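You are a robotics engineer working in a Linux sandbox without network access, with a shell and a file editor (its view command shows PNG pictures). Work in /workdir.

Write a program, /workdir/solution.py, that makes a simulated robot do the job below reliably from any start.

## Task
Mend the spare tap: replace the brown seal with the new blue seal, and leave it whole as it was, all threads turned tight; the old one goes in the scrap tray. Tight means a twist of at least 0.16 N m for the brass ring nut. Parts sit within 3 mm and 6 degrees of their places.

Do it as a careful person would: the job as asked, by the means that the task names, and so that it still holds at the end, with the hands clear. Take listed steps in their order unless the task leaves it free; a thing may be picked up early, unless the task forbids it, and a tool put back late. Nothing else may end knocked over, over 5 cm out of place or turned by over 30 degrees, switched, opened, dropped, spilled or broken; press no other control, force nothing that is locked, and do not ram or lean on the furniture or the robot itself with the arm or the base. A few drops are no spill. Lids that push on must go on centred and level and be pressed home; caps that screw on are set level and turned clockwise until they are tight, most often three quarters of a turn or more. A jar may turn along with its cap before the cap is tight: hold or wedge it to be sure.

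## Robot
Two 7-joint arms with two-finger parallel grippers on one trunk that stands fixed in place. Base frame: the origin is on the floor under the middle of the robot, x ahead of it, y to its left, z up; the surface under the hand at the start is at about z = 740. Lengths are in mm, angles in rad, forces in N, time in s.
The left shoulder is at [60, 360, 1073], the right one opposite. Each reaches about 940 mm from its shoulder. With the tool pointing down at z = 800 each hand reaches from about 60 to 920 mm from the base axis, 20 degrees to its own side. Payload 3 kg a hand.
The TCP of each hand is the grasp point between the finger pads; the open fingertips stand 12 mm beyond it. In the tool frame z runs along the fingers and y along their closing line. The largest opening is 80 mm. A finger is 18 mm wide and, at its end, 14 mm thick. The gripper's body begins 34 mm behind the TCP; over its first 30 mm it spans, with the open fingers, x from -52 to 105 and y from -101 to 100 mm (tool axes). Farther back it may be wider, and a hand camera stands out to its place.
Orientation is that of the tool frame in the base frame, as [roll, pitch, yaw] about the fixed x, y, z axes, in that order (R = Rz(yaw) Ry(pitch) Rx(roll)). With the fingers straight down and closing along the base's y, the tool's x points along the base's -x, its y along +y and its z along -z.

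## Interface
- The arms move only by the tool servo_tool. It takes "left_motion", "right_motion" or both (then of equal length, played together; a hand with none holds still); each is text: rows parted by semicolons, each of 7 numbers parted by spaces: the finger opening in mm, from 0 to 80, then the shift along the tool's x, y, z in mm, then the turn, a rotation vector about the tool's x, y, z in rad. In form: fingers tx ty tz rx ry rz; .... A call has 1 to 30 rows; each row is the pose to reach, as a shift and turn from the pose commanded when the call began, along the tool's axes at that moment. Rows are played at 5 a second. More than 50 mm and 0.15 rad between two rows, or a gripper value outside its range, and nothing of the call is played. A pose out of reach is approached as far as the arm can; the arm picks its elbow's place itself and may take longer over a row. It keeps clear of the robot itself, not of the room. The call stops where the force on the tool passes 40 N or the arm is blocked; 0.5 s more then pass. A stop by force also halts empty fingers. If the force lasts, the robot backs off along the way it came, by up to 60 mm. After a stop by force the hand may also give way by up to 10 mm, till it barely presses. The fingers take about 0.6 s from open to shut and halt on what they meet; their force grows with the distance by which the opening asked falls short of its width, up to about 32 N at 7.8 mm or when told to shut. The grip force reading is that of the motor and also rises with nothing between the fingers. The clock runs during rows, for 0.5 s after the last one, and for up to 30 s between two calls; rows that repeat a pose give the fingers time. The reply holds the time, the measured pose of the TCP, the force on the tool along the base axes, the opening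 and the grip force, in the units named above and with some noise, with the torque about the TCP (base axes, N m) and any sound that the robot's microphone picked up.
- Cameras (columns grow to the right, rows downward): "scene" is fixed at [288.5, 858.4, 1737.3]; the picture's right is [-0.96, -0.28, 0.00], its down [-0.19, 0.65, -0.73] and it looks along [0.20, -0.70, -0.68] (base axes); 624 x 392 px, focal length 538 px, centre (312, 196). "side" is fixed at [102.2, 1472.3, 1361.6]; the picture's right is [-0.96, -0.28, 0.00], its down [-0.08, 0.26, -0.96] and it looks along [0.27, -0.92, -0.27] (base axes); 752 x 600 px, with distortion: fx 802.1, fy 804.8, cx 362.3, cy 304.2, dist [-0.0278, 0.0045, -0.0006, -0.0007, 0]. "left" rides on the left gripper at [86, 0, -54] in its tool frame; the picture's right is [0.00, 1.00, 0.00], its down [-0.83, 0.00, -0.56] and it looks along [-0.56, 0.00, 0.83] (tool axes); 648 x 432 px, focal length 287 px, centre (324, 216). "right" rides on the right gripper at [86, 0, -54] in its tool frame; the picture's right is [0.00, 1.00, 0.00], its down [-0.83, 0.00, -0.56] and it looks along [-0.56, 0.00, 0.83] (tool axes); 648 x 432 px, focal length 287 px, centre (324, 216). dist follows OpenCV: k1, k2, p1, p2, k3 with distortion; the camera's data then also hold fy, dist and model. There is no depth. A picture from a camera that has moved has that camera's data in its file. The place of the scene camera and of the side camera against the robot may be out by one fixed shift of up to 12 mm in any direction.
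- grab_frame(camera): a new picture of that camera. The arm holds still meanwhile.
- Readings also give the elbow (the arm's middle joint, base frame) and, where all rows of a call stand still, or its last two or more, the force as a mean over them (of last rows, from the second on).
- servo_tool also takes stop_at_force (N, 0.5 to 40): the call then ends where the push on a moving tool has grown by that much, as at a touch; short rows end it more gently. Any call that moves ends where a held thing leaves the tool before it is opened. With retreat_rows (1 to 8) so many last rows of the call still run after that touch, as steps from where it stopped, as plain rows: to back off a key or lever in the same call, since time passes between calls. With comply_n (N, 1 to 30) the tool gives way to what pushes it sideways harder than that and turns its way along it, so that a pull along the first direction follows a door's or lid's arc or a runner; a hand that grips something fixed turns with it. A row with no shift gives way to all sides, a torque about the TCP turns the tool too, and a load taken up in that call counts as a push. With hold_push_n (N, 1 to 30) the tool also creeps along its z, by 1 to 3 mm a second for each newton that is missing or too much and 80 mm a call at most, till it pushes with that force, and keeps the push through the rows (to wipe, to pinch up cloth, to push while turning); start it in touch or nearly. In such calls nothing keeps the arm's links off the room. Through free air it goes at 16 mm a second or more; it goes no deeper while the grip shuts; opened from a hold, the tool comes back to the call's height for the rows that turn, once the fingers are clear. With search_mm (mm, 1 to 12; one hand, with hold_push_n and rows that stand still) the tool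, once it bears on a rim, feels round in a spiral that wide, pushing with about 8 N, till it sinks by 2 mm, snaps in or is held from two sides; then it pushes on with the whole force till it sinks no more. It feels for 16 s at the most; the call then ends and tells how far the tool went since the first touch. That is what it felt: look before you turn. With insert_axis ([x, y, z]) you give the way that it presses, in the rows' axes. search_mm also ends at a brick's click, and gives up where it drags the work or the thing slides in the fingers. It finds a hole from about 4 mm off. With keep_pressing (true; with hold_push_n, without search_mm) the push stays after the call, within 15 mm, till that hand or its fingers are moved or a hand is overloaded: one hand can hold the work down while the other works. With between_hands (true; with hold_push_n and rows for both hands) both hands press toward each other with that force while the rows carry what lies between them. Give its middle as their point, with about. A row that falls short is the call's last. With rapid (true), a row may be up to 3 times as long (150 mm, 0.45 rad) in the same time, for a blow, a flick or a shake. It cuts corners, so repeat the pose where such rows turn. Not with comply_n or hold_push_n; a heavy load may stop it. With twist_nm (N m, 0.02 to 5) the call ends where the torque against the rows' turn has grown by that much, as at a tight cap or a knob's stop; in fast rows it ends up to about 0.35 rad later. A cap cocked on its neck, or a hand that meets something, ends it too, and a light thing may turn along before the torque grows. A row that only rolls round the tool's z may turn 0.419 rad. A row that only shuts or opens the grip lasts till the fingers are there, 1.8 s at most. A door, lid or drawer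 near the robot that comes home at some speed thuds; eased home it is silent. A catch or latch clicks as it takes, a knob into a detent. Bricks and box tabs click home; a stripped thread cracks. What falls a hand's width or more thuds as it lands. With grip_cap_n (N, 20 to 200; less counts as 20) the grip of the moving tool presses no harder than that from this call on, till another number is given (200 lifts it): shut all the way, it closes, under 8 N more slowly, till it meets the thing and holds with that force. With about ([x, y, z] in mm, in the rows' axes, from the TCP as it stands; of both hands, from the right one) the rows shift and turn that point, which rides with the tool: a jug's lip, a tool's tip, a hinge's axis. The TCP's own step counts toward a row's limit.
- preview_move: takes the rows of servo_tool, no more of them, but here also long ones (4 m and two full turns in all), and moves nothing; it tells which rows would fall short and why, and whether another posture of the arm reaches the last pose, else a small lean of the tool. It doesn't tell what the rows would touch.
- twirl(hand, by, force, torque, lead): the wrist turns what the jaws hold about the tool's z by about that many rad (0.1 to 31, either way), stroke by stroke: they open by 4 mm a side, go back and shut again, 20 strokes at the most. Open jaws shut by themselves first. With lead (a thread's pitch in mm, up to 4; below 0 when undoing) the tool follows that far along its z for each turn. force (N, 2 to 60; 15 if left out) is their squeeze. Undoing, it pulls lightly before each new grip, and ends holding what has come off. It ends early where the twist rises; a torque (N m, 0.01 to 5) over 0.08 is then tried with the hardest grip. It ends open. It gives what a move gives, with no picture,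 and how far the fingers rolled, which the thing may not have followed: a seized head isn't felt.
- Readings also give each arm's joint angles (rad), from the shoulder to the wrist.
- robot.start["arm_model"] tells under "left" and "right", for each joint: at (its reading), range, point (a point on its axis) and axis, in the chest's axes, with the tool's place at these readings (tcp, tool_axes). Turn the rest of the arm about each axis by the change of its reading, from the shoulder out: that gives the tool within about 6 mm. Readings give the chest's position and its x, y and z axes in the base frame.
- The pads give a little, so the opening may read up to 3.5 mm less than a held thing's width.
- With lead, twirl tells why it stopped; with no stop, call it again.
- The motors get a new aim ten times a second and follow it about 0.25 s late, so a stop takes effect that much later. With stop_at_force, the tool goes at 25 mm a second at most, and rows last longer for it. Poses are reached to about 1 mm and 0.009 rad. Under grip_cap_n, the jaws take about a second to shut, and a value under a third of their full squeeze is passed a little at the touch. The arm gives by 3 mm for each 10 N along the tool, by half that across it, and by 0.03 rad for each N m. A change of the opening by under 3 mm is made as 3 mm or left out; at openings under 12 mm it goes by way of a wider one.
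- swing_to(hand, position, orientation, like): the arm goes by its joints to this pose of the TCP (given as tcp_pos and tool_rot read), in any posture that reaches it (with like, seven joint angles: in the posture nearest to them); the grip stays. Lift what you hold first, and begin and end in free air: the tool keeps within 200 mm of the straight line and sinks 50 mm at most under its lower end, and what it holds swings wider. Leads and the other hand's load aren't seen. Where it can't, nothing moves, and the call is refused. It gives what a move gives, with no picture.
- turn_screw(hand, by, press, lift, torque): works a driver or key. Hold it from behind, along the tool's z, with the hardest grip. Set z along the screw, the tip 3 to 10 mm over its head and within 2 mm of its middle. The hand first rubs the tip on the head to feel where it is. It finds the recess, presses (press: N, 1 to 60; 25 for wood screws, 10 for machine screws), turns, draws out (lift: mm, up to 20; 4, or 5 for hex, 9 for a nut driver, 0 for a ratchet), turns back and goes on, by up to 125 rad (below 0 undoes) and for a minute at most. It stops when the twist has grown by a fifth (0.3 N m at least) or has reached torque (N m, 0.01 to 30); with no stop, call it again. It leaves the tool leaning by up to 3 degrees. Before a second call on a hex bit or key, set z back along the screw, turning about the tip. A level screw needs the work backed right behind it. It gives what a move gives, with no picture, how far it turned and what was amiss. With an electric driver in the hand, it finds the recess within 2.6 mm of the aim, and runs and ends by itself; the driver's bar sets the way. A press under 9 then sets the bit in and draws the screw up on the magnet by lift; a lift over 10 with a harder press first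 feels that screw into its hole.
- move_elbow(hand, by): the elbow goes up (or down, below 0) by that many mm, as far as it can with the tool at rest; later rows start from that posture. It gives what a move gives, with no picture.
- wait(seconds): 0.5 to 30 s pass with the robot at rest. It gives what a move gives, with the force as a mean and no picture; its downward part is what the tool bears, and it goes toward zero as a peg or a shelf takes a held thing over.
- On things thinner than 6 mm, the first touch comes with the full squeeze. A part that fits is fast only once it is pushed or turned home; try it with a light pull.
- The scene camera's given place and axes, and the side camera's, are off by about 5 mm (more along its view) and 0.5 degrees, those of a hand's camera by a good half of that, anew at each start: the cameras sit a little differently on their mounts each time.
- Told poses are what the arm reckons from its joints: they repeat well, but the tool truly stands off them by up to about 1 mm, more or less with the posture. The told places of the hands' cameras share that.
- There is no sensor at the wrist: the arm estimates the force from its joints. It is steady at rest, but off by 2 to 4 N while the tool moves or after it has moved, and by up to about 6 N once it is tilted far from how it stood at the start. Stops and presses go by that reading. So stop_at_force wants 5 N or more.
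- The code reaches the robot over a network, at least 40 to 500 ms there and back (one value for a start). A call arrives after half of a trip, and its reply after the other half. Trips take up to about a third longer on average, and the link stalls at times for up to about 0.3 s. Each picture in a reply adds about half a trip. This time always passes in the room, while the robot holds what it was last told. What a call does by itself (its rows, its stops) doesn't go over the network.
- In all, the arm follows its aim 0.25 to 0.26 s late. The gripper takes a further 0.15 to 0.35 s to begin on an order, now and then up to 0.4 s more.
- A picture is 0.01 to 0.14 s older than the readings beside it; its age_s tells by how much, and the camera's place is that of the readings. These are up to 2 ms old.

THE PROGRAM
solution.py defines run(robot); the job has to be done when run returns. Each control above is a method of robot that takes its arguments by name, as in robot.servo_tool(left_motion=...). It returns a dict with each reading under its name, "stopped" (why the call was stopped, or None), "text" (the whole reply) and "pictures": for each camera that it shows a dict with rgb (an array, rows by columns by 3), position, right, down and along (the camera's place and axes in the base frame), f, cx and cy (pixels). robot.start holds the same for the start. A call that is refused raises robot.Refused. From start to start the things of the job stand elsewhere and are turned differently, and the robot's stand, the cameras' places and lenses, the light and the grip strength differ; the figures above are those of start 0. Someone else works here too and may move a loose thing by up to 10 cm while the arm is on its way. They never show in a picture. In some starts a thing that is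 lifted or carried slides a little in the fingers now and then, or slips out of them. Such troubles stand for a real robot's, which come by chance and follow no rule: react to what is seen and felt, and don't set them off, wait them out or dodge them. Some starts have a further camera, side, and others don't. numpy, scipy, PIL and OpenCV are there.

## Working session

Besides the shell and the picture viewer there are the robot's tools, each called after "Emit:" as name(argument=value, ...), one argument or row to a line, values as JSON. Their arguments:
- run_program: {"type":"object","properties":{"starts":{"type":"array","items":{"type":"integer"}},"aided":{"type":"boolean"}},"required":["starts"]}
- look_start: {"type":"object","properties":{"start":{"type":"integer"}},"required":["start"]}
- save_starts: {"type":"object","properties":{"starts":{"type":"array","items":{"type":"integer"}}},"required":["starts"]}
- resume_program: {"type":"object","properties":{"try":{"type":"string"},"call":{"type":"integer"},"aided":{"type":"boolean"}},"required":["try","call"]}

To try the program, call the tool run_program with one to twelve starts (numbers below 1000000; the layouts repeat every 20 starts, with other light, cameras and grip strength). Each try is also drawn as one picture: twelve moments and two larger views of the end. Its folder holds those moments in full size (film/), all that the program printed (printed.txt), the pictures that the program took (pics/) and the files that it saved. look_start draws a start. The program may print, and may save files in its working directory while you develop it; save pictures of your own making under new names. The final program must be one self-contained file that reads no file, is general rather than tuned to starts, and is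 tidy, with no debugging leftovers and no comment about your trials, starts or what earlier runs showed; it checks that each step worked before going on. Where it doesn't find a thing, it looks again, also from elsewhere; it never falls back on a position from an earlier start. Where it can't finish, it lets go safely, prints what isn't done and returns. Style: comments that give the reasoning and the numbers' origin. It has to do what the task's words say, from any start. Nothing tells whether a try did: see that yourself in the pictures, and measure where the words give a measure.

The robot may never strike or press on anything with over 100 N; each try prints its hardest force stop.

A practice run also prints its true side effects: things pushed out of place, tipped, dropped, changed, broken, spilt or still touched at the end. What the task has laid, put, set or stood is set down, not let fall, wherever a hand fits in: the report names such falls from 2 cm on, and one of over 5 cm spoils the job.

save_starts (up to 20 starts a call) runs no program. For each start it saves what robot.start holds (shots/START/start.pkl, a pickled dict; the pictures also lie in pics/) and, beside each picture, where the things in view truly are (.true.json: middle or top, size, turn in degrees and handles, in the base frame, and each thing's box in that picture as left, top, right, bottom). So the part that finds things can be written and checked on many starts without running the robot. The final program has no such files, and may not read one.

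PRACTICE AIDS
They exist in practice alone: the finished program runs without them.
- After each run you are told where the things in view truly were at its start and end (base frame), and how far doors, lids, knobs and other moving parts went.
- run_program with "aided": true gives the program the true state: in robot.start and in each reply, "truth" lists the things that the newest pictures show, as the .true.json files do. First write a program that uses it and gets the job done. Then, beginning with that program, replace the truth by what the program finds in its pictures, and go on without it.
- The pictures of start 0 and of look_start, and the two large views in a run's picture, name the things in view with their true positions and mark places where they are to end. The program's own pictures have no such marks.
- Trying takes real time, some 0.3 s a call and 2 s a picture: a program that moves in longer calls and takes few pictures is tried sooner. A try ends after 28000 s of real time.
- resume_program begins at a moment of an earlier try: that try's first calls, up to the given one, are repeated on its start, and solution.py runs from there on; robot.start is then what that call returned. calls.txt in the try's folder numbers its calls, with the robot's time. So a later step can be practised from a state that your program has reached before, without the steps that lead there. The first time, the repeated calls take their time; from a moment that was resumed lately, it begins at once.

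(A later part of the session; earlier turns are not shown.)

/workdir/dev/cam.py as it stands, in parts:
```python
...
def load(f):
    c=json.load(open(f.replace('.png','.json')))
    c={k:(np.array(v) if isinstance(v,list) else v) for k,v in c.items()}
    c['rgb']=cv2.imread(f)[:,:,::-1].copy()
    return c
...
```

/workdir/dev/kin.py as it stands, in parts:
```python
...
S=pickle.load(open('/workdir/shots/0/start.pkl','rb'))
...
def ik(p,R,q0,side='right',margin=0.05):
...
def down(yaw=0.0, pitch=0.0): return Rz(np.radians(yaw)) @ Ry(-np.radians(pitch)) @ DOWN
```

Emit:
resume_program(
  try="004_start0",
  call=42,
  aided=true,
)

```text
start 0: the program ran to its end; ended at 86 s after 15 calls; force stops 0; side effects: mt dome is still touched; picture: runs/021_start0/film.png
truly, at the start (base frame, mm): foot gasket middle [685.0, 0.0, 777.0], turned -90.0 degrees; foot flange middle [685.0, 0.0, 785.0], turned -90.0 degrees; blue seal middle [459.0, 18.0, 756.0], turned -104.0 degrees; swivel spout middle [621.0, 45.0, 839.0], turned 145.0 degrees; slip ring middle [685.0, 1.0, 840.0], turned -90.0 degrees; dome cover middle [685.0, 0.0, 856.0], turned -90.0 degrees; chrome handle middle [685.0, -37.0, 887.0], turned -90.0 degrees; brown seal middle [685.0, 0.0, 795.0], turned -90.0 degrees; scrap top [680.0, 161.0, 744.0], turned 17.0 degrees; ring rest middle [476.0, 86.0, 746.0], turned -104.0 degrees; scrap tray middle [680.0, 161.0, 751.0], turned 17.0 degrees; blue knob middle [575.0, 490.0, 753.0], turned -90.0 degrees; swan neck spout middle [675.0, 480.0, 810.0], turned -90.0 degrees; clear housing middle [565.0, 580.0, 804.0], turned -90.0 degrees
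truly, at the end (base frame, mm): foot gasket middle [685.0, 0.0, 777.0], turned -90.0 degrees; foot flange middle [685.0, 0.0, 785.0], turned -90.0 degrees; blue seal middle [459.0, 18.0, 756.0], turned -104.0 degrees; swivel spout middle [620.0, 45.0, 839.0], turned 145.0 degrees; slip ring middle [685.0, 1.0, 839.0], turned -90.0 degrees; valve cartridge middle [685.0, 0.0, 853.0], turned -90.0 degrees; brass ring nut middle [685.0, 0.0, 852.0], turned -90.0 degrees; dome cover middle [685.0, 0.0, 856.0], turned -90.0 degrees; chrome handle middle [480.0, -287.0, 758.0], turned -90.0 degrees; brown seal middle [685.0, 0.0, 795.0], turned -90.0 degrees; scrap top [680.0, 161.0, 744.0], turned 17.0 degrees; scrap tray middle [680.0, 161.0, 751.0], turned 17.0 degrees; leaflet middle [929.0, 0.0, 873.0], turned -90.0 degrees; ring rest middle [476.0, 86.0, 746.0], turned -104.0 degrees; swan neck spout middle [675.0, 480.0, 810.0], turned -90.0 degrees; blue knob middle [575.0, 490.0, 753.0], turned -90.0 degrees
push12 t=66.9 [685.5, 0.2, 860.6] [-3.138, 0.003, -1.571] F [-4.4, -1.7, 11.4] T [-0.08, 0.19, -0.06] gap 56.2 31.9 stop  []
([685.0, 0.0, 857.0], -90.0, 0)
push18 t=69.3 [685.6, 0.4, 860.5] [-3.133, 0.005, -1.573] F [-4.5, -2.1, 17.5] T [-0.11, 0.16, -0.09] gap 56.2 32.2 stop  []
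([685.0, 1.0, 857.0], -90.0, 0)
push22 t=71.7 [685.3, 0.3, 857.3] [-3.135, 0.005, -1.571] F [-8.5, -2.8, 21.3] T [-0.14, 0.2, -0.02] gap 56.4 31.9 stop  ['heard: snap']
([685.0, 0.0, 856.0], -90.0, 0)
push26 t=74.0 [685.1, 0.5, 856.4] [-3.137, 0.007, -1.571] F [-9.3, -3.4, 24.3] T [-0.15, 0.28, 0.02] gap 56.4 32.5 stop  []
([685.0, 0.0, 856.0], -90.0, 0)
push30 t=76.5 [685.1, 0.5, 856.4] [-3.138, 0.007, -1.571] F [-11.4, -4.8, 29.5] T [-0.16, 0.42, 0.04] gap 56.4 31.6 stop  []
([685.0, 0.0, 856.0], -90.0, 0)
 t=77.9 [685.1, 0.5, 856.4] [-3.138, 0.007, -1.569] F [-11.3, -4.8, 29.5] T [-0.16, 0.4, 0.04] gap 56.4 32.0 stop  []
pull t=79.3 [685.1, 0.5, 856.4] [-3.138, 0.007, -1.569] F [-9.8, -3.8, 26.0] T [-0.15, 0.37, 0.05] gap 56.4 32.0 stop  []
([685.0, 0.0, 856.0], -90.0, 0)
pull t=80.7 [685.1, 0.5, 856.4] [-3.138, 0.007, -1.569] F [-9.1, -3.4, 24.4] T [-0.14, 0.36, 0.05] gap 56.2 32.2 stop  []
([685.0, 0.0, 856.0], -90.0, 0)
pull t=82.0 [685.1, 0.5, 856.4] [-3.138, 0.007, -1.569] F [-7.6, -2.5, 20.7] T [-0.1, 0.32, 0.07] gap 56.2 32.1 stop  []
([685.0, 0.0, 856.0], -90.0, 0)
pull t=83.5 [685.1, 0.5, 856.4] [-3.138, 0.007, -1.569] F [-6.9, -1.9, 19.0] T [-0.1, 0.31, 0.04] gap 56.2 31.9 stop  []
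([685.0, 0.0, 856.0], -90.0, 0)
pull t=84.9 [685.1, 0.5, 856.4] [-3.138, 0.007, -1.569] F [-5.5, -1.0, 15.5] T [-0.1, 0.25, 0.04] gap 56.2 31.6 stop  []
([685.0, 0.0, 856.0], -90.0, 0)
pull t=86.3 [685.1, 0.5, 856.4] [-3.138, 0.007, -1.569] F [-4.7, -0.5, 13.8] T [-0.1, 0.23, 0.05] gap 56.2 31.8 stop  []
([685.0, 0.0, 856.0], -90.0, 0)
```

```bash
cd /workdir; ls; ls dev runs; cat dev/base.py; cat dev/cam.py
```

```text
dev
pics
runs
shots
solution.py
start0
dev:
base.py
cam.py
e1.py
e10.py
e11.py
e12.py
e13.py
e14.py
e15.py
e16.py
e2.py
e3.py
e4.py
e5.py
e6.py
e7.py
e8.py
e9.py
kin.py
mont.py

runs:
002_start0
003_start0
004_start0
005_start0
006_start0
007_start0
008_start0
009_start0
010_start0
011_start0
012_start0
013_start0
014_start0
015_start0
016_start0
017_start0
018_start0
019_start0
020_start0
021_start0
import numpy as np, cv2, time, pickle
from scipy.spatial.transform import Rotation as Rot
np.set_printoptions(precision=2, suppress=True, linewidth=200)
DOWN = np.diag([-1.0, 1.0, -1.0])
def Rz(a): return Rot.from_rotvec([0,0,a]).as_matrix()
def Ry(a): return Rot.from_rotvec([0,a,0]).as_matrix()
def Rx(a): return Rot.from_rotvec([a,0,0]).as_matrix()
def down(yaw=0.0, pitch=0.0): return Rz(np.radians(yaw)) @ Ry(-np.radians(pitch)) @ DOWN
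def uv(a): return np.array([np.cos(np.radians(a)),np.sin(np.radians(a)),0])
class Arm:
    def __init__(s, robot, name, shared):
        s.r, s.n, s.sh = robot, name, shared
        s.gap = s.sh['last'][name+'_finger_gap']; s.sync()
    def sync(s): s.pc, s.Rc = s.p, s.R
    @property
    def last(s): return s.sh['last']
    @property
    def p(s): return np.array(s.last[s.n+'_tcp_pos'], float)
    @property
    def R(s): return Rot.from_euler('xyz', s.last[s.n+'_tool_rot']).as_matrix()
    def show(s, tag=''):
        l = s.last; n = s.n
        print(tag, 't=%.1f'%l['time'], l[n+'_tcp_pos'], l[n+'_tool_rot'], 'F', l[n+'_force'], 'T', l[n+'_torque'], 'gap', l[n+'_finger_gap'], l[n+'_finger_force'], 'stop', (l['stopped'] or '')[:110], extra(l))
    def rows(s, rows, **kw):
        txt = '; '.join(' '.join('%.4f'%v for v in r) for r in rows)
        s.sh['last'] = s.r.servo_tool(**{s.n+'_motion': txt}, **kw)
        if s.last['stopped'] or 'hold_push_n' in kw or 'comply_n' in kw: s.sync()
        else:
            r=np.array(rows[-1],float); s.pc = s.pc+s.Rc@r[1:4]; s.Rc = s.Rc@Rot.from_rotvec(r[4:]).as_matrix()
            e = s.p-s.pc
            if np.linalg.norm(e)<1.3:
                s.pc = s.pc+0.25*e; s.Rc = Rot.from_rotvec(0.25*Rot.from_matrix(s.R@s.Rc.T).as_rotvec()).as_matrix()@s.Rc
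        return s.last
    def move(s, p=None, R=None, gap=None, step=40, astep=0.12, hold=0, **kw):
        if gap is not None: s.gap = gap
        pp = s.pc if p is None else np.array(p, float)
        RR = s.Rc if R is None else R
        while True:
            p0, R0 = s.pc, s.Rc
            d = R0.T @ (pp-p0); w = Rot.from_matrix(R0.T@RR).as_rotvec()
            n = int(max(1, np.ceil(np.linalg.norm(d)/step), np.ceil(np.linalg.norm(w)/astep)))
            m = min(n, 30-hold)
            rows = [[s.gap, *(d*k/n), *(w*k/n)] for k in range(1, m+1)]
            rows += [rows[-1]]*hold
            r = s.rows(rows, **kw)
            if m == n or r['stopped']: return r
    def rel(s, d, **kw): return s.move(s.pc+np.array(d, float), **kw)
    def pic(s):
        r = s.r.grab_frame(camera=s.n)
        return r['pictures'][s.n]
    def look(s, target, dist, yaw, elev):
        R = down(yaw, 55.8-elev)
        along = R @ np.array([-0.562,0,0.827])
        cam = np.array(target, float) - along*dist
        return s.move(cam - R @ np.array([86,0,-54.0]), R)
def extra(r): return [l for l in r['text'].split('\n') if not l.startswith(('left_','right_','chest','time','stopped','right joints','left joints'))]
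def arms(robot):
    sh = {'last': robot.start}
    return Arm(robot,'left',sh), Arm(robot,'right',sh)
def things(r):
    t = r.get('truth') or []
    if isinstance(t, dict): t = t.get('things', t)
    return t
def truth(r, *names):
    for x in things(r):
        if not names or any(n in x['name'] for n in names):
            print('   T', x['name'], x.get('centre', x.get('top')), x.get('yaw'), x.get('tilt'), x.get('foot_top_z'))
def tr(r,name):
    for x in things(r):
        if name in x['name']: return (x.get('centre', x.get('top')), x.get('yaw'), x.get('tilt'))
import numpy as np, json, cv2
def load(f):
    c=json.load(open(f.replace('.png','.json')))
    c={k:(np.array(v) if isinstance(v,list) else v) for k,v in c.items()}
    c['rgb']=cv2.imread(f)[:,:,::-1].copy()
    return c
def proj(c,P):
    d=np.asarray(P,float)-c['position']
    z=d@c['along']
    return np.stack([c['cx']+c['f']*(d@c['right'])/z, c['cy']+c['f']*(d@c['down'])/z],-1)
def ray(c,u,v):
    return c['along']+c['right']*(u-c['cx'])/c['f']+c['down']*(v-c['cy'])/c['f']
def onz(c,u,v,z):
    r=ray(c,u,v); return c['position']+r*(z-c['position'][2])/r[2]
def tri(obs):
    A=np.zeros((3,3)); b=np.zeros(3)
    for c,u,v in obs:
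        r=ray(c,u,v); r/=np.linalg.norm(r); M=np.eye(3)-np.outer(r,r); A+=M; b+=M@c['position']
    return np.linalg.solve(A,b)
def plane_view(c,o,ex,ey,xr,yr,s,grid=10,lab=20):
    xs=np.arange(xr[0],xr[1],1/s); ys=np.arange(yr[0],yr[1],1/s)
    X,Y=np.meshgrid(xs,ys)
    uv=proj(c,np.array(o,float)+X[...,None]*np.array(ex)+Y[...,None]*np.array(ey)).astype(np.float32)-0.5
    im=cv2.remap(c['rgb'][:,:,::-1].copy(),uv[...,0],uv[...,1],cv2.INTER_CUBIC)
    ov=im.copy()
    if grid:
        for x in range(int(np.ceil(xr[0]/grid))*grid,int(xr[1]),grid):
            cv2.line(ov,(int((x-xr[0])*s),0),(int((x-xr[0])*s),im.shape[0]),(0,255,0) if x else (0,0,255),1)
        for y in range(int(np.ceil(yr[0]/grid))*grid,int(yr[1]),grid):
            cv2.line(ov,(0,int((y-yr[0])*s)),(im.shape[1],int((y-yr[0])*s)),(0,255,0) if y else (0,0,255),1)
        im=cv2.addWeighted(im,0.75,ov,0.25,0)
        for x in range(int(np.ceil(xr[0]/lab))*lab,int(xr[1]),lab): cv2.putText(im,str(x),(int((x-xr[0])*s)-8,12),0,0.4,(0,255,255),1)
        for y in range(int(np.ceil(yr[0]/lab))*lab,int(yr[1]),lab): cv2.putText(im,str(y),(0,int((y-yr[0])*s)+4),0,0.4,(0,255,255),1)
    return im
```

```bash
cd /workdir; cat dev/kin.py dev/mont.py; cat shots/0/pics/000_right.true.json | head -80; ls shots/0 shots/0/pics
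```

```text
import numpy as np, pickle
from scipy.spatial.transform import Rotation as Rot
from scipy.optimize import least_squares
S=pickle.load(open('/workdir/shots/0/start.pkl','rb'))
def fk(q, side='right', pts=False):
    m=S['arm_model'][side]
    R=np.eye(3); t=np.array(S['chest position'],float); out=[]
    for qi,a,p,ax in zip(q,m['at'],m['point'],m['axis']):
        p=np.array(p); ax=np.array(ax)/np.linalg.norm(ax)
        out.append(R@p+t)
        Ri=Rot.from_rotvec(ax*(qi-a)).as_matrix()
        t=t+R@(p-Ri@p); R=R@Ri
    P=R@np.array(m['tcp'])+t; T=R@np.array(m['tool_axes']).T
    return (P,T,out) if pts else (P,T)
def ik(p,R,q0,side='right',margin=0.05):
    rg=np.array(S['arm_model'][side]['range'])
    lo,hi=rg[:,0]+margin,rg[:,1]-margin
    q0=np.clip(q0,lo+1e-3,hi-1e-3)
    def f(q):
        P,T=fk(q,side)
        return np.r_[P-p,300*Rot.from_matrix(T@R.T).as_rotvec(),0.3*(q-q0)]
    s=least_squares(f,q0,bounds=(lo,hi),max_nfev=60)
    return s.x,np.linalg.norm(s.fun[:6])
def Rz(a): return Rot.from_rotvec([0,0,a]).as_matrix()
def Ry(a): return Rot.from_rotvec([0,a,0]).as_matrix()
DOWN=np.diag([-1.0,1,-1])
def down(yaw=0.0, pitch=0.0): return Rz(np.radians(yaw)) @ Ry(-np.radians(pitch)) @ DOWN
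import sys, cv2, numpy as np
# mont.py out cols scale files[:x0,y0,x1,y1]
out, cols, sc = sys.argv[1], int(sys.argv[2]), float(sys.argv[3])
ims=[]
for f in sys.argv[4:]:
    c=None
    if ':' in f: f,c=f.split(':'); c=[int(v) for v in c.split(',')]
    im=cv2.imread(f)
    if c: im=im[c[1]:c[3],c[0]:c[2]]
    im=cv2.resize(im,None,fx=sc,fy=sc,interpolation=cv2.INTER_CUBIC if sc>1 else cv2.INTER_AREA)
    cv2.putText(im,'/'.join(f.split('/')[-3::2])[-30:],(3,12),0,0.42,(0,255,255),1)
    ims.append(im)
h=max(i.shape[0] for i in ims); w=max(i.shape[1] for i in ims)
ims=[cv2.copyMakeBorder(i,0,h-i.shape[0],0,w-i.shape[1],0) for i in ims]
while len(ims)%cols: ims.append(np.zeros_like(ims[0]))
cv2.imwrite(out,np.vstack([np.hstack(ims[i:i+cols]) for i in range(0,len(ims),cols)]))
{"time_s": 0.0, "things": [{"name": "foot gasket", "centre": [685.0, 0.0, 777.0], "size": [58.0, 58.0, 4.0], "yaw": -90.0, "tilt": 0, "foot_top_z": [775.0, 779.0], "box": [451, 157, 489, 186]}, {"name": "foot flange", "centre": [685.0, 0.0, 785.0], "size": [58.0, 58.0, 12.0], "yaw": -90.0, "tilt": 0, "foot_top_z": [779.0, 791.0], "box": [452, 158, 497, 196]}, {"name": "blue seal", "centre": [459.0, 18.0, 756.0], "size": [51.0, 51.0, 8.0], "yaw": -104.0, "tilt": 0, "foot_top_z": [752.0, 760.0]}, {"name": "swivel spout", "centre": [621.0, 45.0, 839.0], "size": [207.0, 51.0, 83.0], "yaw": 145.0, "tilt": 1, "foot_top_z": [796.0, 883.0], "box": [461, 65, 648, 206]}, {"name": "slip ring", "centre": [685.0, 1.0, 840.0], "size": [51.0, 51.0, 8.0], "yaw": -90.0, "tilt": 0, "foot_top_z": [835.0, 844.0], "box": [473, 179, 506, 200]}, {"name": "dome cover", "centre": [685.0, 0.0, 856.0], "size": [57.0, 57.0, 24.0], "yaw": -90.0, "tilt": 0, "foot_top_z": [844.0, 868.0], "box": [472, 180, 530, 219]}, {"name": "chrome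 handle", "centre": [685.0, -37.0, 887.0], "size": [113.0, 38.0, 36.0], "yaw": -90.0, "tilt": 0, "foot_top_z": [869.0, 906.0], "box": [434, 199, 539, 239]}, {"name": "brown seal", "centre": [685.0, 0.0, 795.0], "size": [51.0, 51.0, 8.0], "yaw": -90.0, "tilt": 0, "foot_top_z": [791.0, 799.0], "box": [458, 164, 494, 194]}, {"name": "scrap", "top": [680.0, 161.0, 744.0], "size": [124.0, 94.0], "yaw": 17.0}, {"name": "ring rest", "centre": [476.0, 86.0, 746.0], "size": [210.0, 34.0, 12.0], "yaw": -104.0, "tilt": 0, "foot_top_z": [740.0, 752.0], "box": [559, 0, 648, 32]}, {"name": "scrap tray", "centre": [680.0, 161.0, 751.0], "size": [130.0, 100.0, 22.0], "yaw": 17.0, "tilt": 0, "foot_top_z": [740.0, 762.0], "box": [533, 117, 630, 212]}, {"name": "blue knob", "centre": [575.0, 490.0, 753.0], "size": [34.0, 34.0, 27.0], "yaw": -90.0, "tilt": 0, "foot_top_z": [740.0, 767.0]}, {"name": "swan neck spout", "centre": [675.0, 480.0, 810.0], "size": [83.0, 32.0, 141.0], "yaw": -90.0, "tilt": 0, "foot_top_z": [740.0, 881.0]}, {"name": "clear housing", "centre": [565.0, 580.0, 804.0], "size": [55.0, 55.0, 128.0], "yaw": -90.0, "tilt": 0, "foot_top_z": [740.0, 868.0]}]}shots/0:
pics
start.pkl

shots/0/pics:
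000_left.json
000_left.png
000_left.true.json
000_right.json
000_right.png
000_right.true.json
000_scene.json
000_scene.png
000_scene.true.json
000_side.json
000_side.png
000_side.true.json
```

View /workdir/start0/pics/000_scene.png

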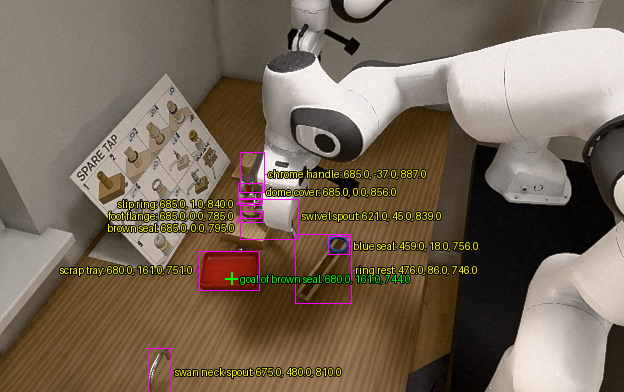

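View /workdir/start0/pics/000_right.png

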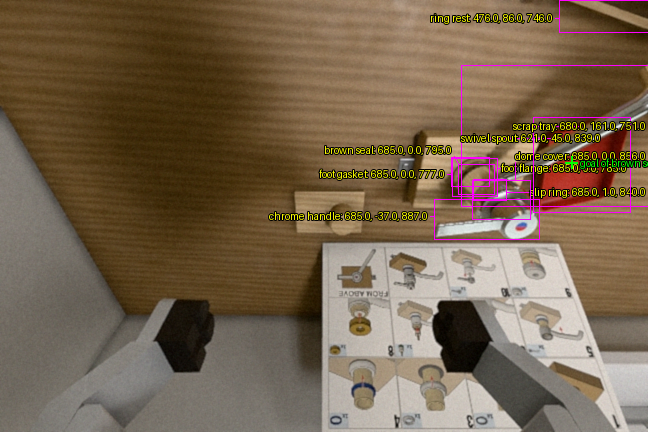

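```bash
cd /workdir; python dev/mont.py pics/m_scene.png 4 0.75 $(for i in $(seq 0 19); do echo shots/$i/pics/000_scene.png; done); python dev/mont.py pics/m_right.png 4 0.72 $(for i in $(seq 0 19); do echo shots/$i/pics/000_right.png; done); ls runs/010_start0 runs/010_start0/pics; cat dev/e9.py dev/e10.py
```

```text
runs/010_start0:
calls.txt
film
film.png
pics
printed.txt
solution.py

runs/010_start0/pics:
154_left.json
154_left.png
156_right.json
156_right.png
158_right.json
158_right.png
160_right.json
160_right.png
161_left.json
161_left.png
164_right.json
164_right.png
169_right.json
169_right.png
171_right.json
171_right.png
173_right.json
173_right.png
174_left.json
174_left.png
177_right.json
177_right.png
178_left.json
178_left.png
def run(robot):
    L, R = arms(robot); R.gap=0
    a=165
    u=np.array([np.cos(np.radians(a)),np.sin(np.radians(a)),0])
    g=np.array([765,-180,0])+72*u
    R.move(g+[0,0,945], down(a)); R.pic()
    R.move(g+[0,0,845], down(a)); R.pic()
    R.move(g+[0,0,790], down(a), stop_at_force=5, step=4); R.show(); r=robot.grab_frame(camera='right'); truth(r,'swivel'); L.pic()
    R.move(gap=45, hold=3); R.rel([0,0,110]); r=robot.grab_frame(camera='right'); truth(r,'swivel')
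    R.move([640,-100,980], down(60)); R.move([685,-60,960], down(-60)); R.move([685,-60,960], down(-90,-60), gap=70); R.show(); R.pic()
    R.move([685,-70,860], down(-90,-60), gap=70); R.show(); R.pic()
    R.move([685,-40,808], down(-90,-60), gap=70, stop_at_force=6, step=5); R.show(); R.pic(); L.pic()
    R.move([685,-5,806], down(-90,-60), gap=70, stop_at_force=6, step=5); R.show(); R.pic(); L.pic()
def run(robot):
    L, R = arms(robot); R.gap=70
    R.move([685,-4,806], down(-90,-60), gap=56, hold=2); R.show()
    for g in (51,48,45,0):
        R.rows([[g,0,0,0,0,0,0]]*3); R.show('g%d'%g); r=robot.grab_frame(camera='right'); truth(r,'brown','flange')
    R.gap=0
    for k in range(4):
        R.rel([0,0,2], hold=2); R.show('pull')
    r=robot.grab_frame(camera='right'); truth(r,'brown','flange')
    R.move([685,-4,840], step=4, stop_at_force=10); R.show();  r=robot.grab_frame(camera='right'); truth(r,'brown'); L.pic()
    R.move([685,-4,875], step=4, stop_at_force=10); R.show();  r=robot.grab_frame(camera='right'); truth(r,'brown')
    R.move([685,-4,910], step=4, stop_at_force=10); R.show();  r=robot.grab_frame(camera='right'); truth(r,'brown'); L.pic()
```

View /workdir/pics/m_scene.png

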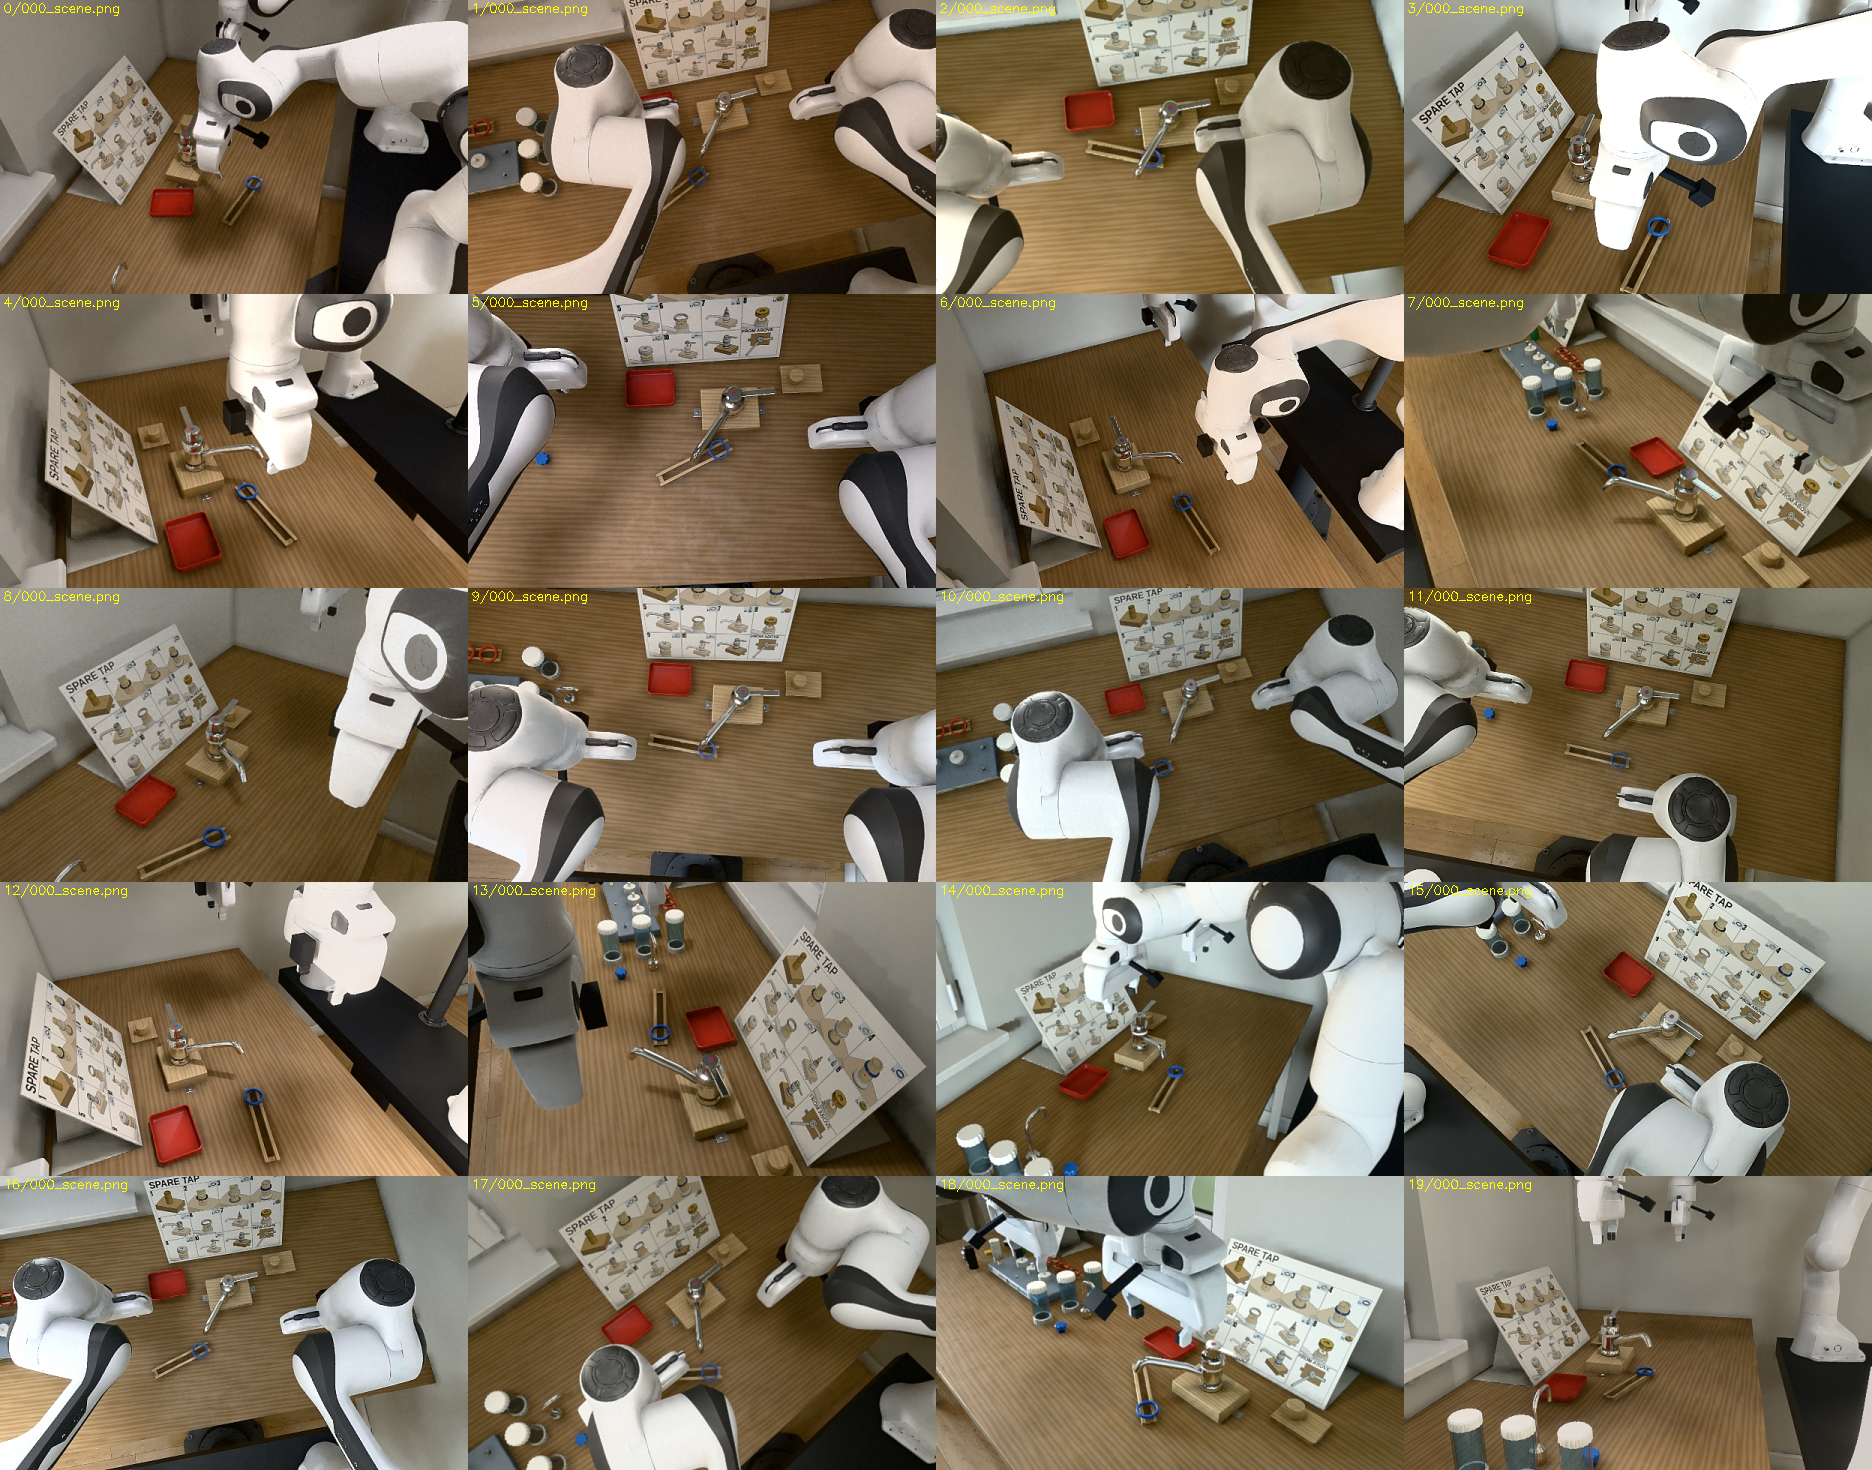

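View /workdir/pics/m_right.png

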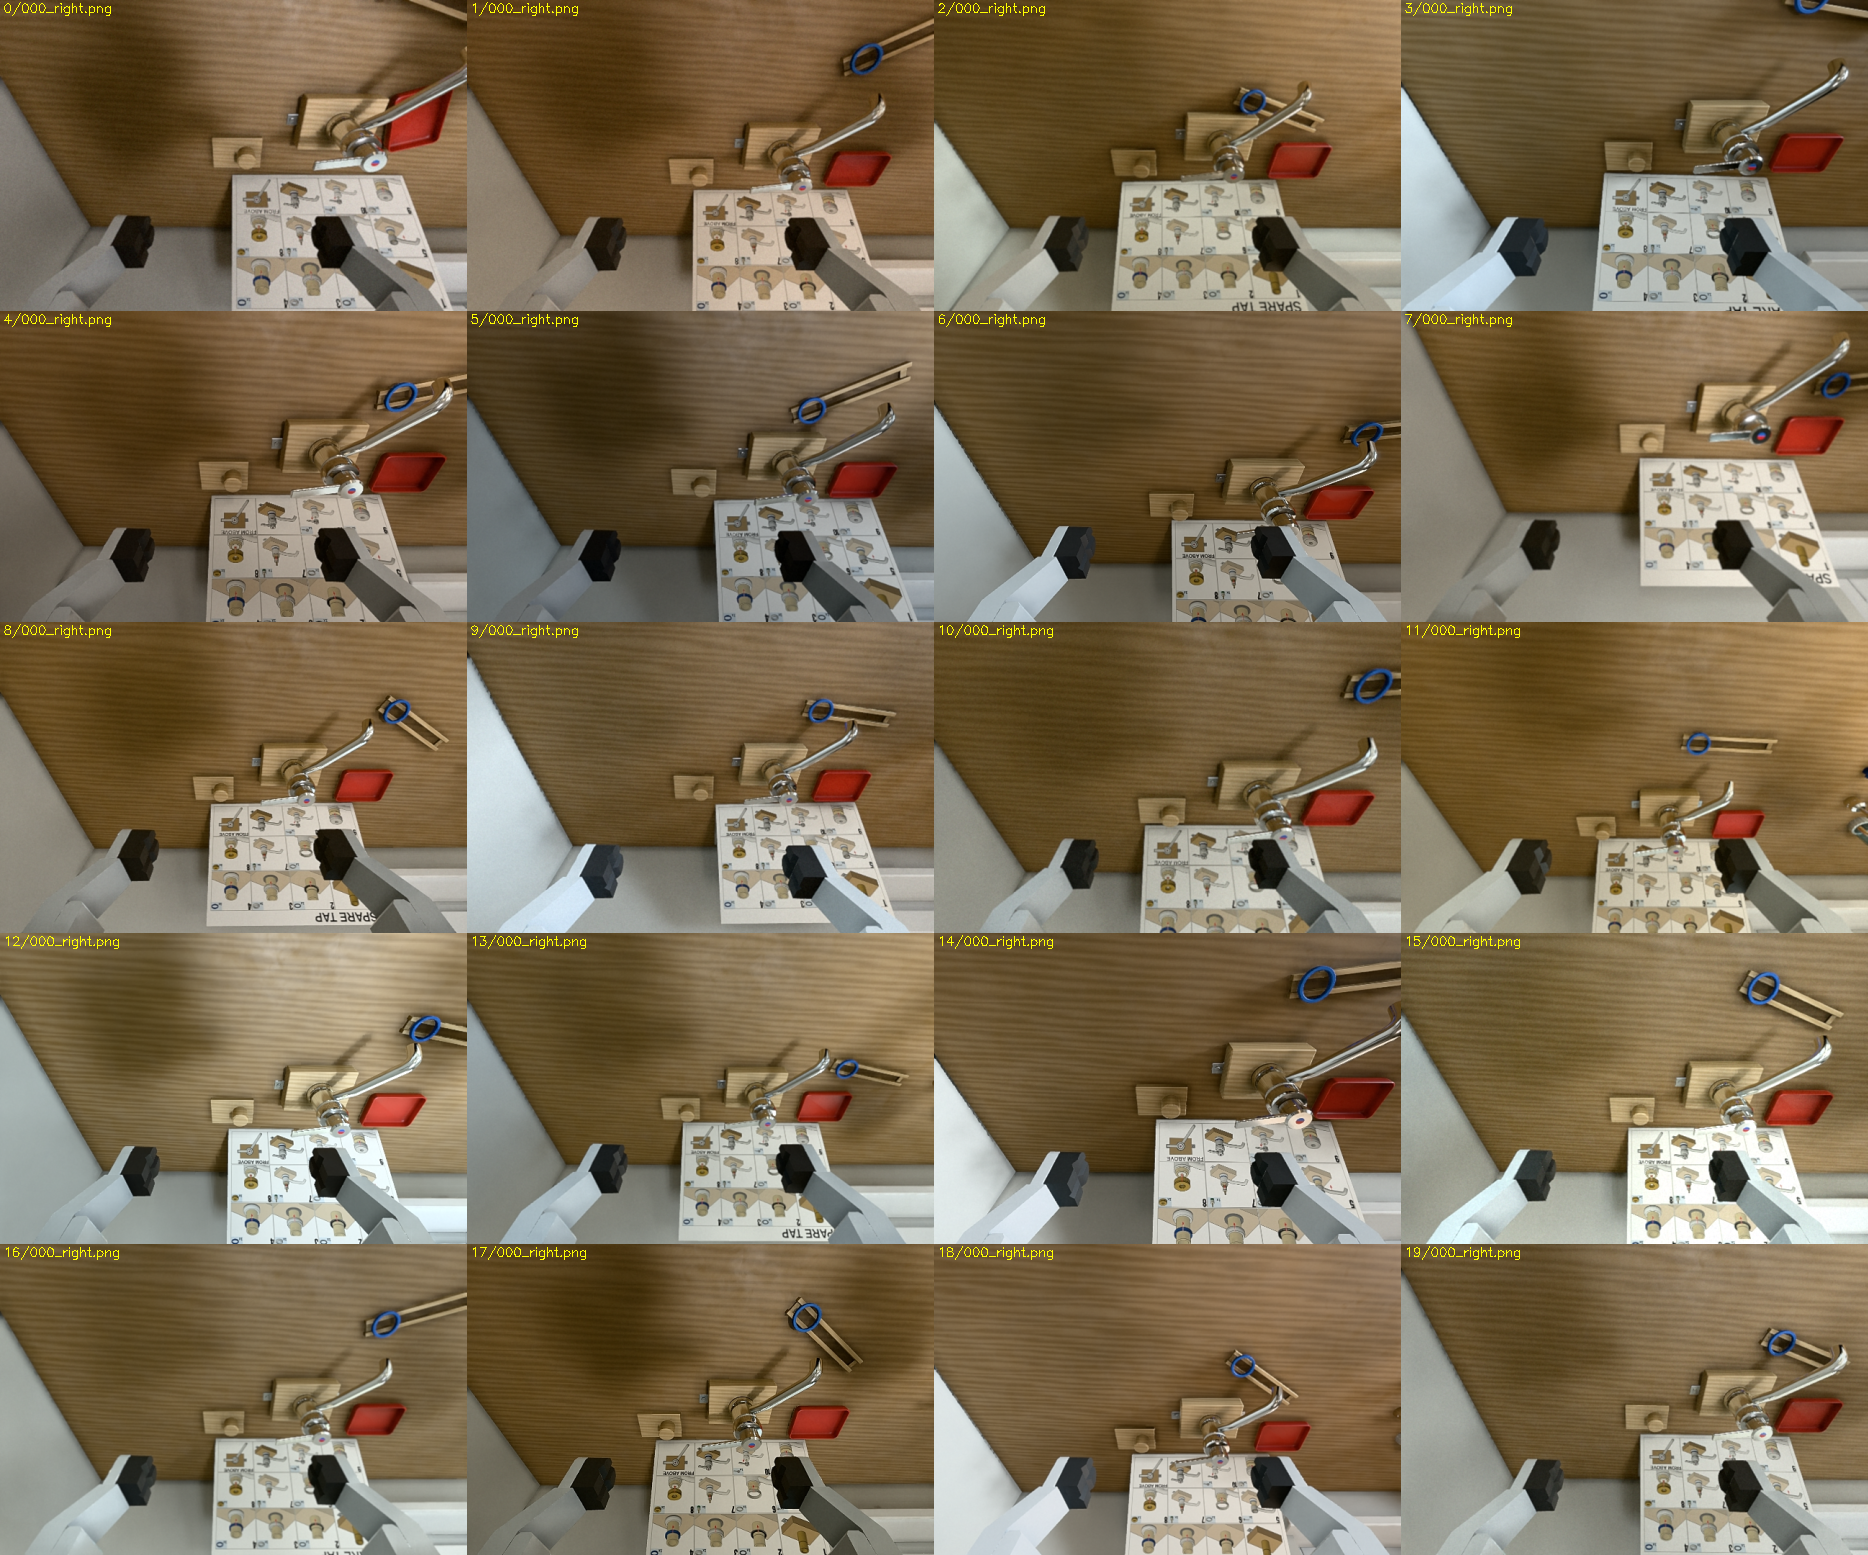

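```bash
cd /workdir; cat > /tmp/ik1.py <<'E'
import sys,json; sys.path.insert(0,'dev')
from kin import *
np.set_printoptions(precision=2,suppress=True,linewidth=200)
print(np.array(S['arm_model']['right']['range']).T)
lay=[]
for i in range(20):
    th={}
    for c in ('scene','right','left','side'):
        try:
            for t in json.load(open(f'shots/{i}/pics/000_{c}.true.json'))['things']: th[t['name']]=t
        except Exception as e: pass
    tap=np.array(th['dome cover']['centre'][:2]); b=np.array(th['blue seal']['centre'][:2]); tr=np.array(th['scrap tray']['centre'][:2])
    print(i,tap,'blue',b,b-tap,'rest yaw',th['ring rest']['yaw'],'tray',tr-tap,th['scrap tray']['yaw'])
q0=np.array([0.199, 0.002, 0.077, 2.021, 0.0, 1.117, 0.274])
def path(q,way):
    out=[]
    for a,b in zip(way[:-1],way[1:]):
        a=np.array(a,float);b=np.array(b,float); worst=0; jump=0
        for s in np.linspace(0,1,12)[1:]:
            w=a+(b-a)*s; qn,e=ik(w[:3],down(w[3],w[4]),q); worst=max(worst,e); jump=max(jump,abs(qn-q).max()); q=qn
        print('   ',b,'err %.1f jump %.2f'%(worst,jump),q)
    return q
for tap in [(685,0),(735,-50),(685,-200),(735,-200)]:
  for yaw in (215,):
    print(tap,yaw); x,y=tap
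    path(q0,[(592,-209,1088,0,0),(x-60,y-60,980,yaw,0),(x-40,y-40,940,yaw,-60),(x,y,806,yaw,-60),(x,y,920,yaw,-60),(x+70,y+210,900,yaw,-45),(x+70,y+210,771,yaw,-35)])
E
python /tmp/ik1.py
```

```text
[[-2.86 -1.73 -2.86  0.1  -2.86 -0.58 -3.65]
 [ 2.86  1.73  2.86  3.04  2.86  3.12  2.08]]
0 [685.   0.] blue [459.  18.] [-226.   18.] rest yaw -104.0 tray [ -5. 161.] 17.0
1 [685. -50.] blue [501.  71.] [-184.  121.] rest yaw -64.0 tray [ 70. 210.] -90.0
2 [ 685. -200.] blue [ 602. -139.] [-83.  61.] rest yaw -109.0 tray [ 70. 210.] -90.0
3 [685.   0.] blue [459.  88.] [-226.   88.] rest yaw -97.0 tray [ 70. 210.] -90.0
4 [ 685. -100.] blue [585.  22.] [-100.  122.] rest yaw -78.0 tray [ 70. 210.] -90.0Traceback (most recent call last):
  File "/tmp/ik1.py", line 13, in <module>
    print(i,tap,'blue',b,b-tap,'rest yaw',th['ring rest']['yaw'],'tray',tr-tap,th['scrap tray']['yaw'])
                                          ~~^^^^^^^^^^^^^
KeyError: 'ring rest'
```

```bash
cd /workdir; sed -i "s/th\['ring rest'\]\['yaw'\]/th.get('ring rest',{}).get('yaw')/" /tmp/ik1.py; python /tmp/ik1.py
```

```text
[[-2.86 -1.73 -2.86  0.1  -2.86 -0.58 -3.65]
 [ 2.86  1.73  2.86  3.04  2.86  3.12  2.08]]
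0 [685.   0.] blue [459.  18.] [-226.   18.] rest yaw -104.0 tray [ -5. 161.] 17.0
1 [685. -50.] blue [501.  71.] [-184.  121.] rest yaw -64.0 tray [ 70. 210.] -90.0
2 [ 685. -200.] blue [ 602. -139.] [-83.  61.] rest yaw -109.0 tray [ 70. 210.] -90.0
3 [685.   0.] blue [459.  88.] [-226.   88.] rest yaw -97.0 tray [ 70. 210.] -90.0
4 [ 685. -100.] blue [585.  22.] [-100.  122.] rest yaw -78.0 tray [ 70. 210.] -90.0
5 [ 685. -100.] blue [579. -65.] [-106.   35.] rest yaw None tray [ 70. 210.] -90.0
6 [735. -50.] blue [618. 131.] [-117.  181.] rest yaw -83.0 tray [ 70. 210.] -90.0Traceback (most recent call last):
  File "/tmp/ik1.py", line 12, in <module>
    tap=np.array(th['dome cover']['centre'][:2]); b=np.array(th['blue seal']['centre'][:2]); tr=np.array(th['scrap tray']['centre'][:2])
                                                                                                         ~~^^^^^^^^^^^^^^
KeyError: 'scrap tray'
```

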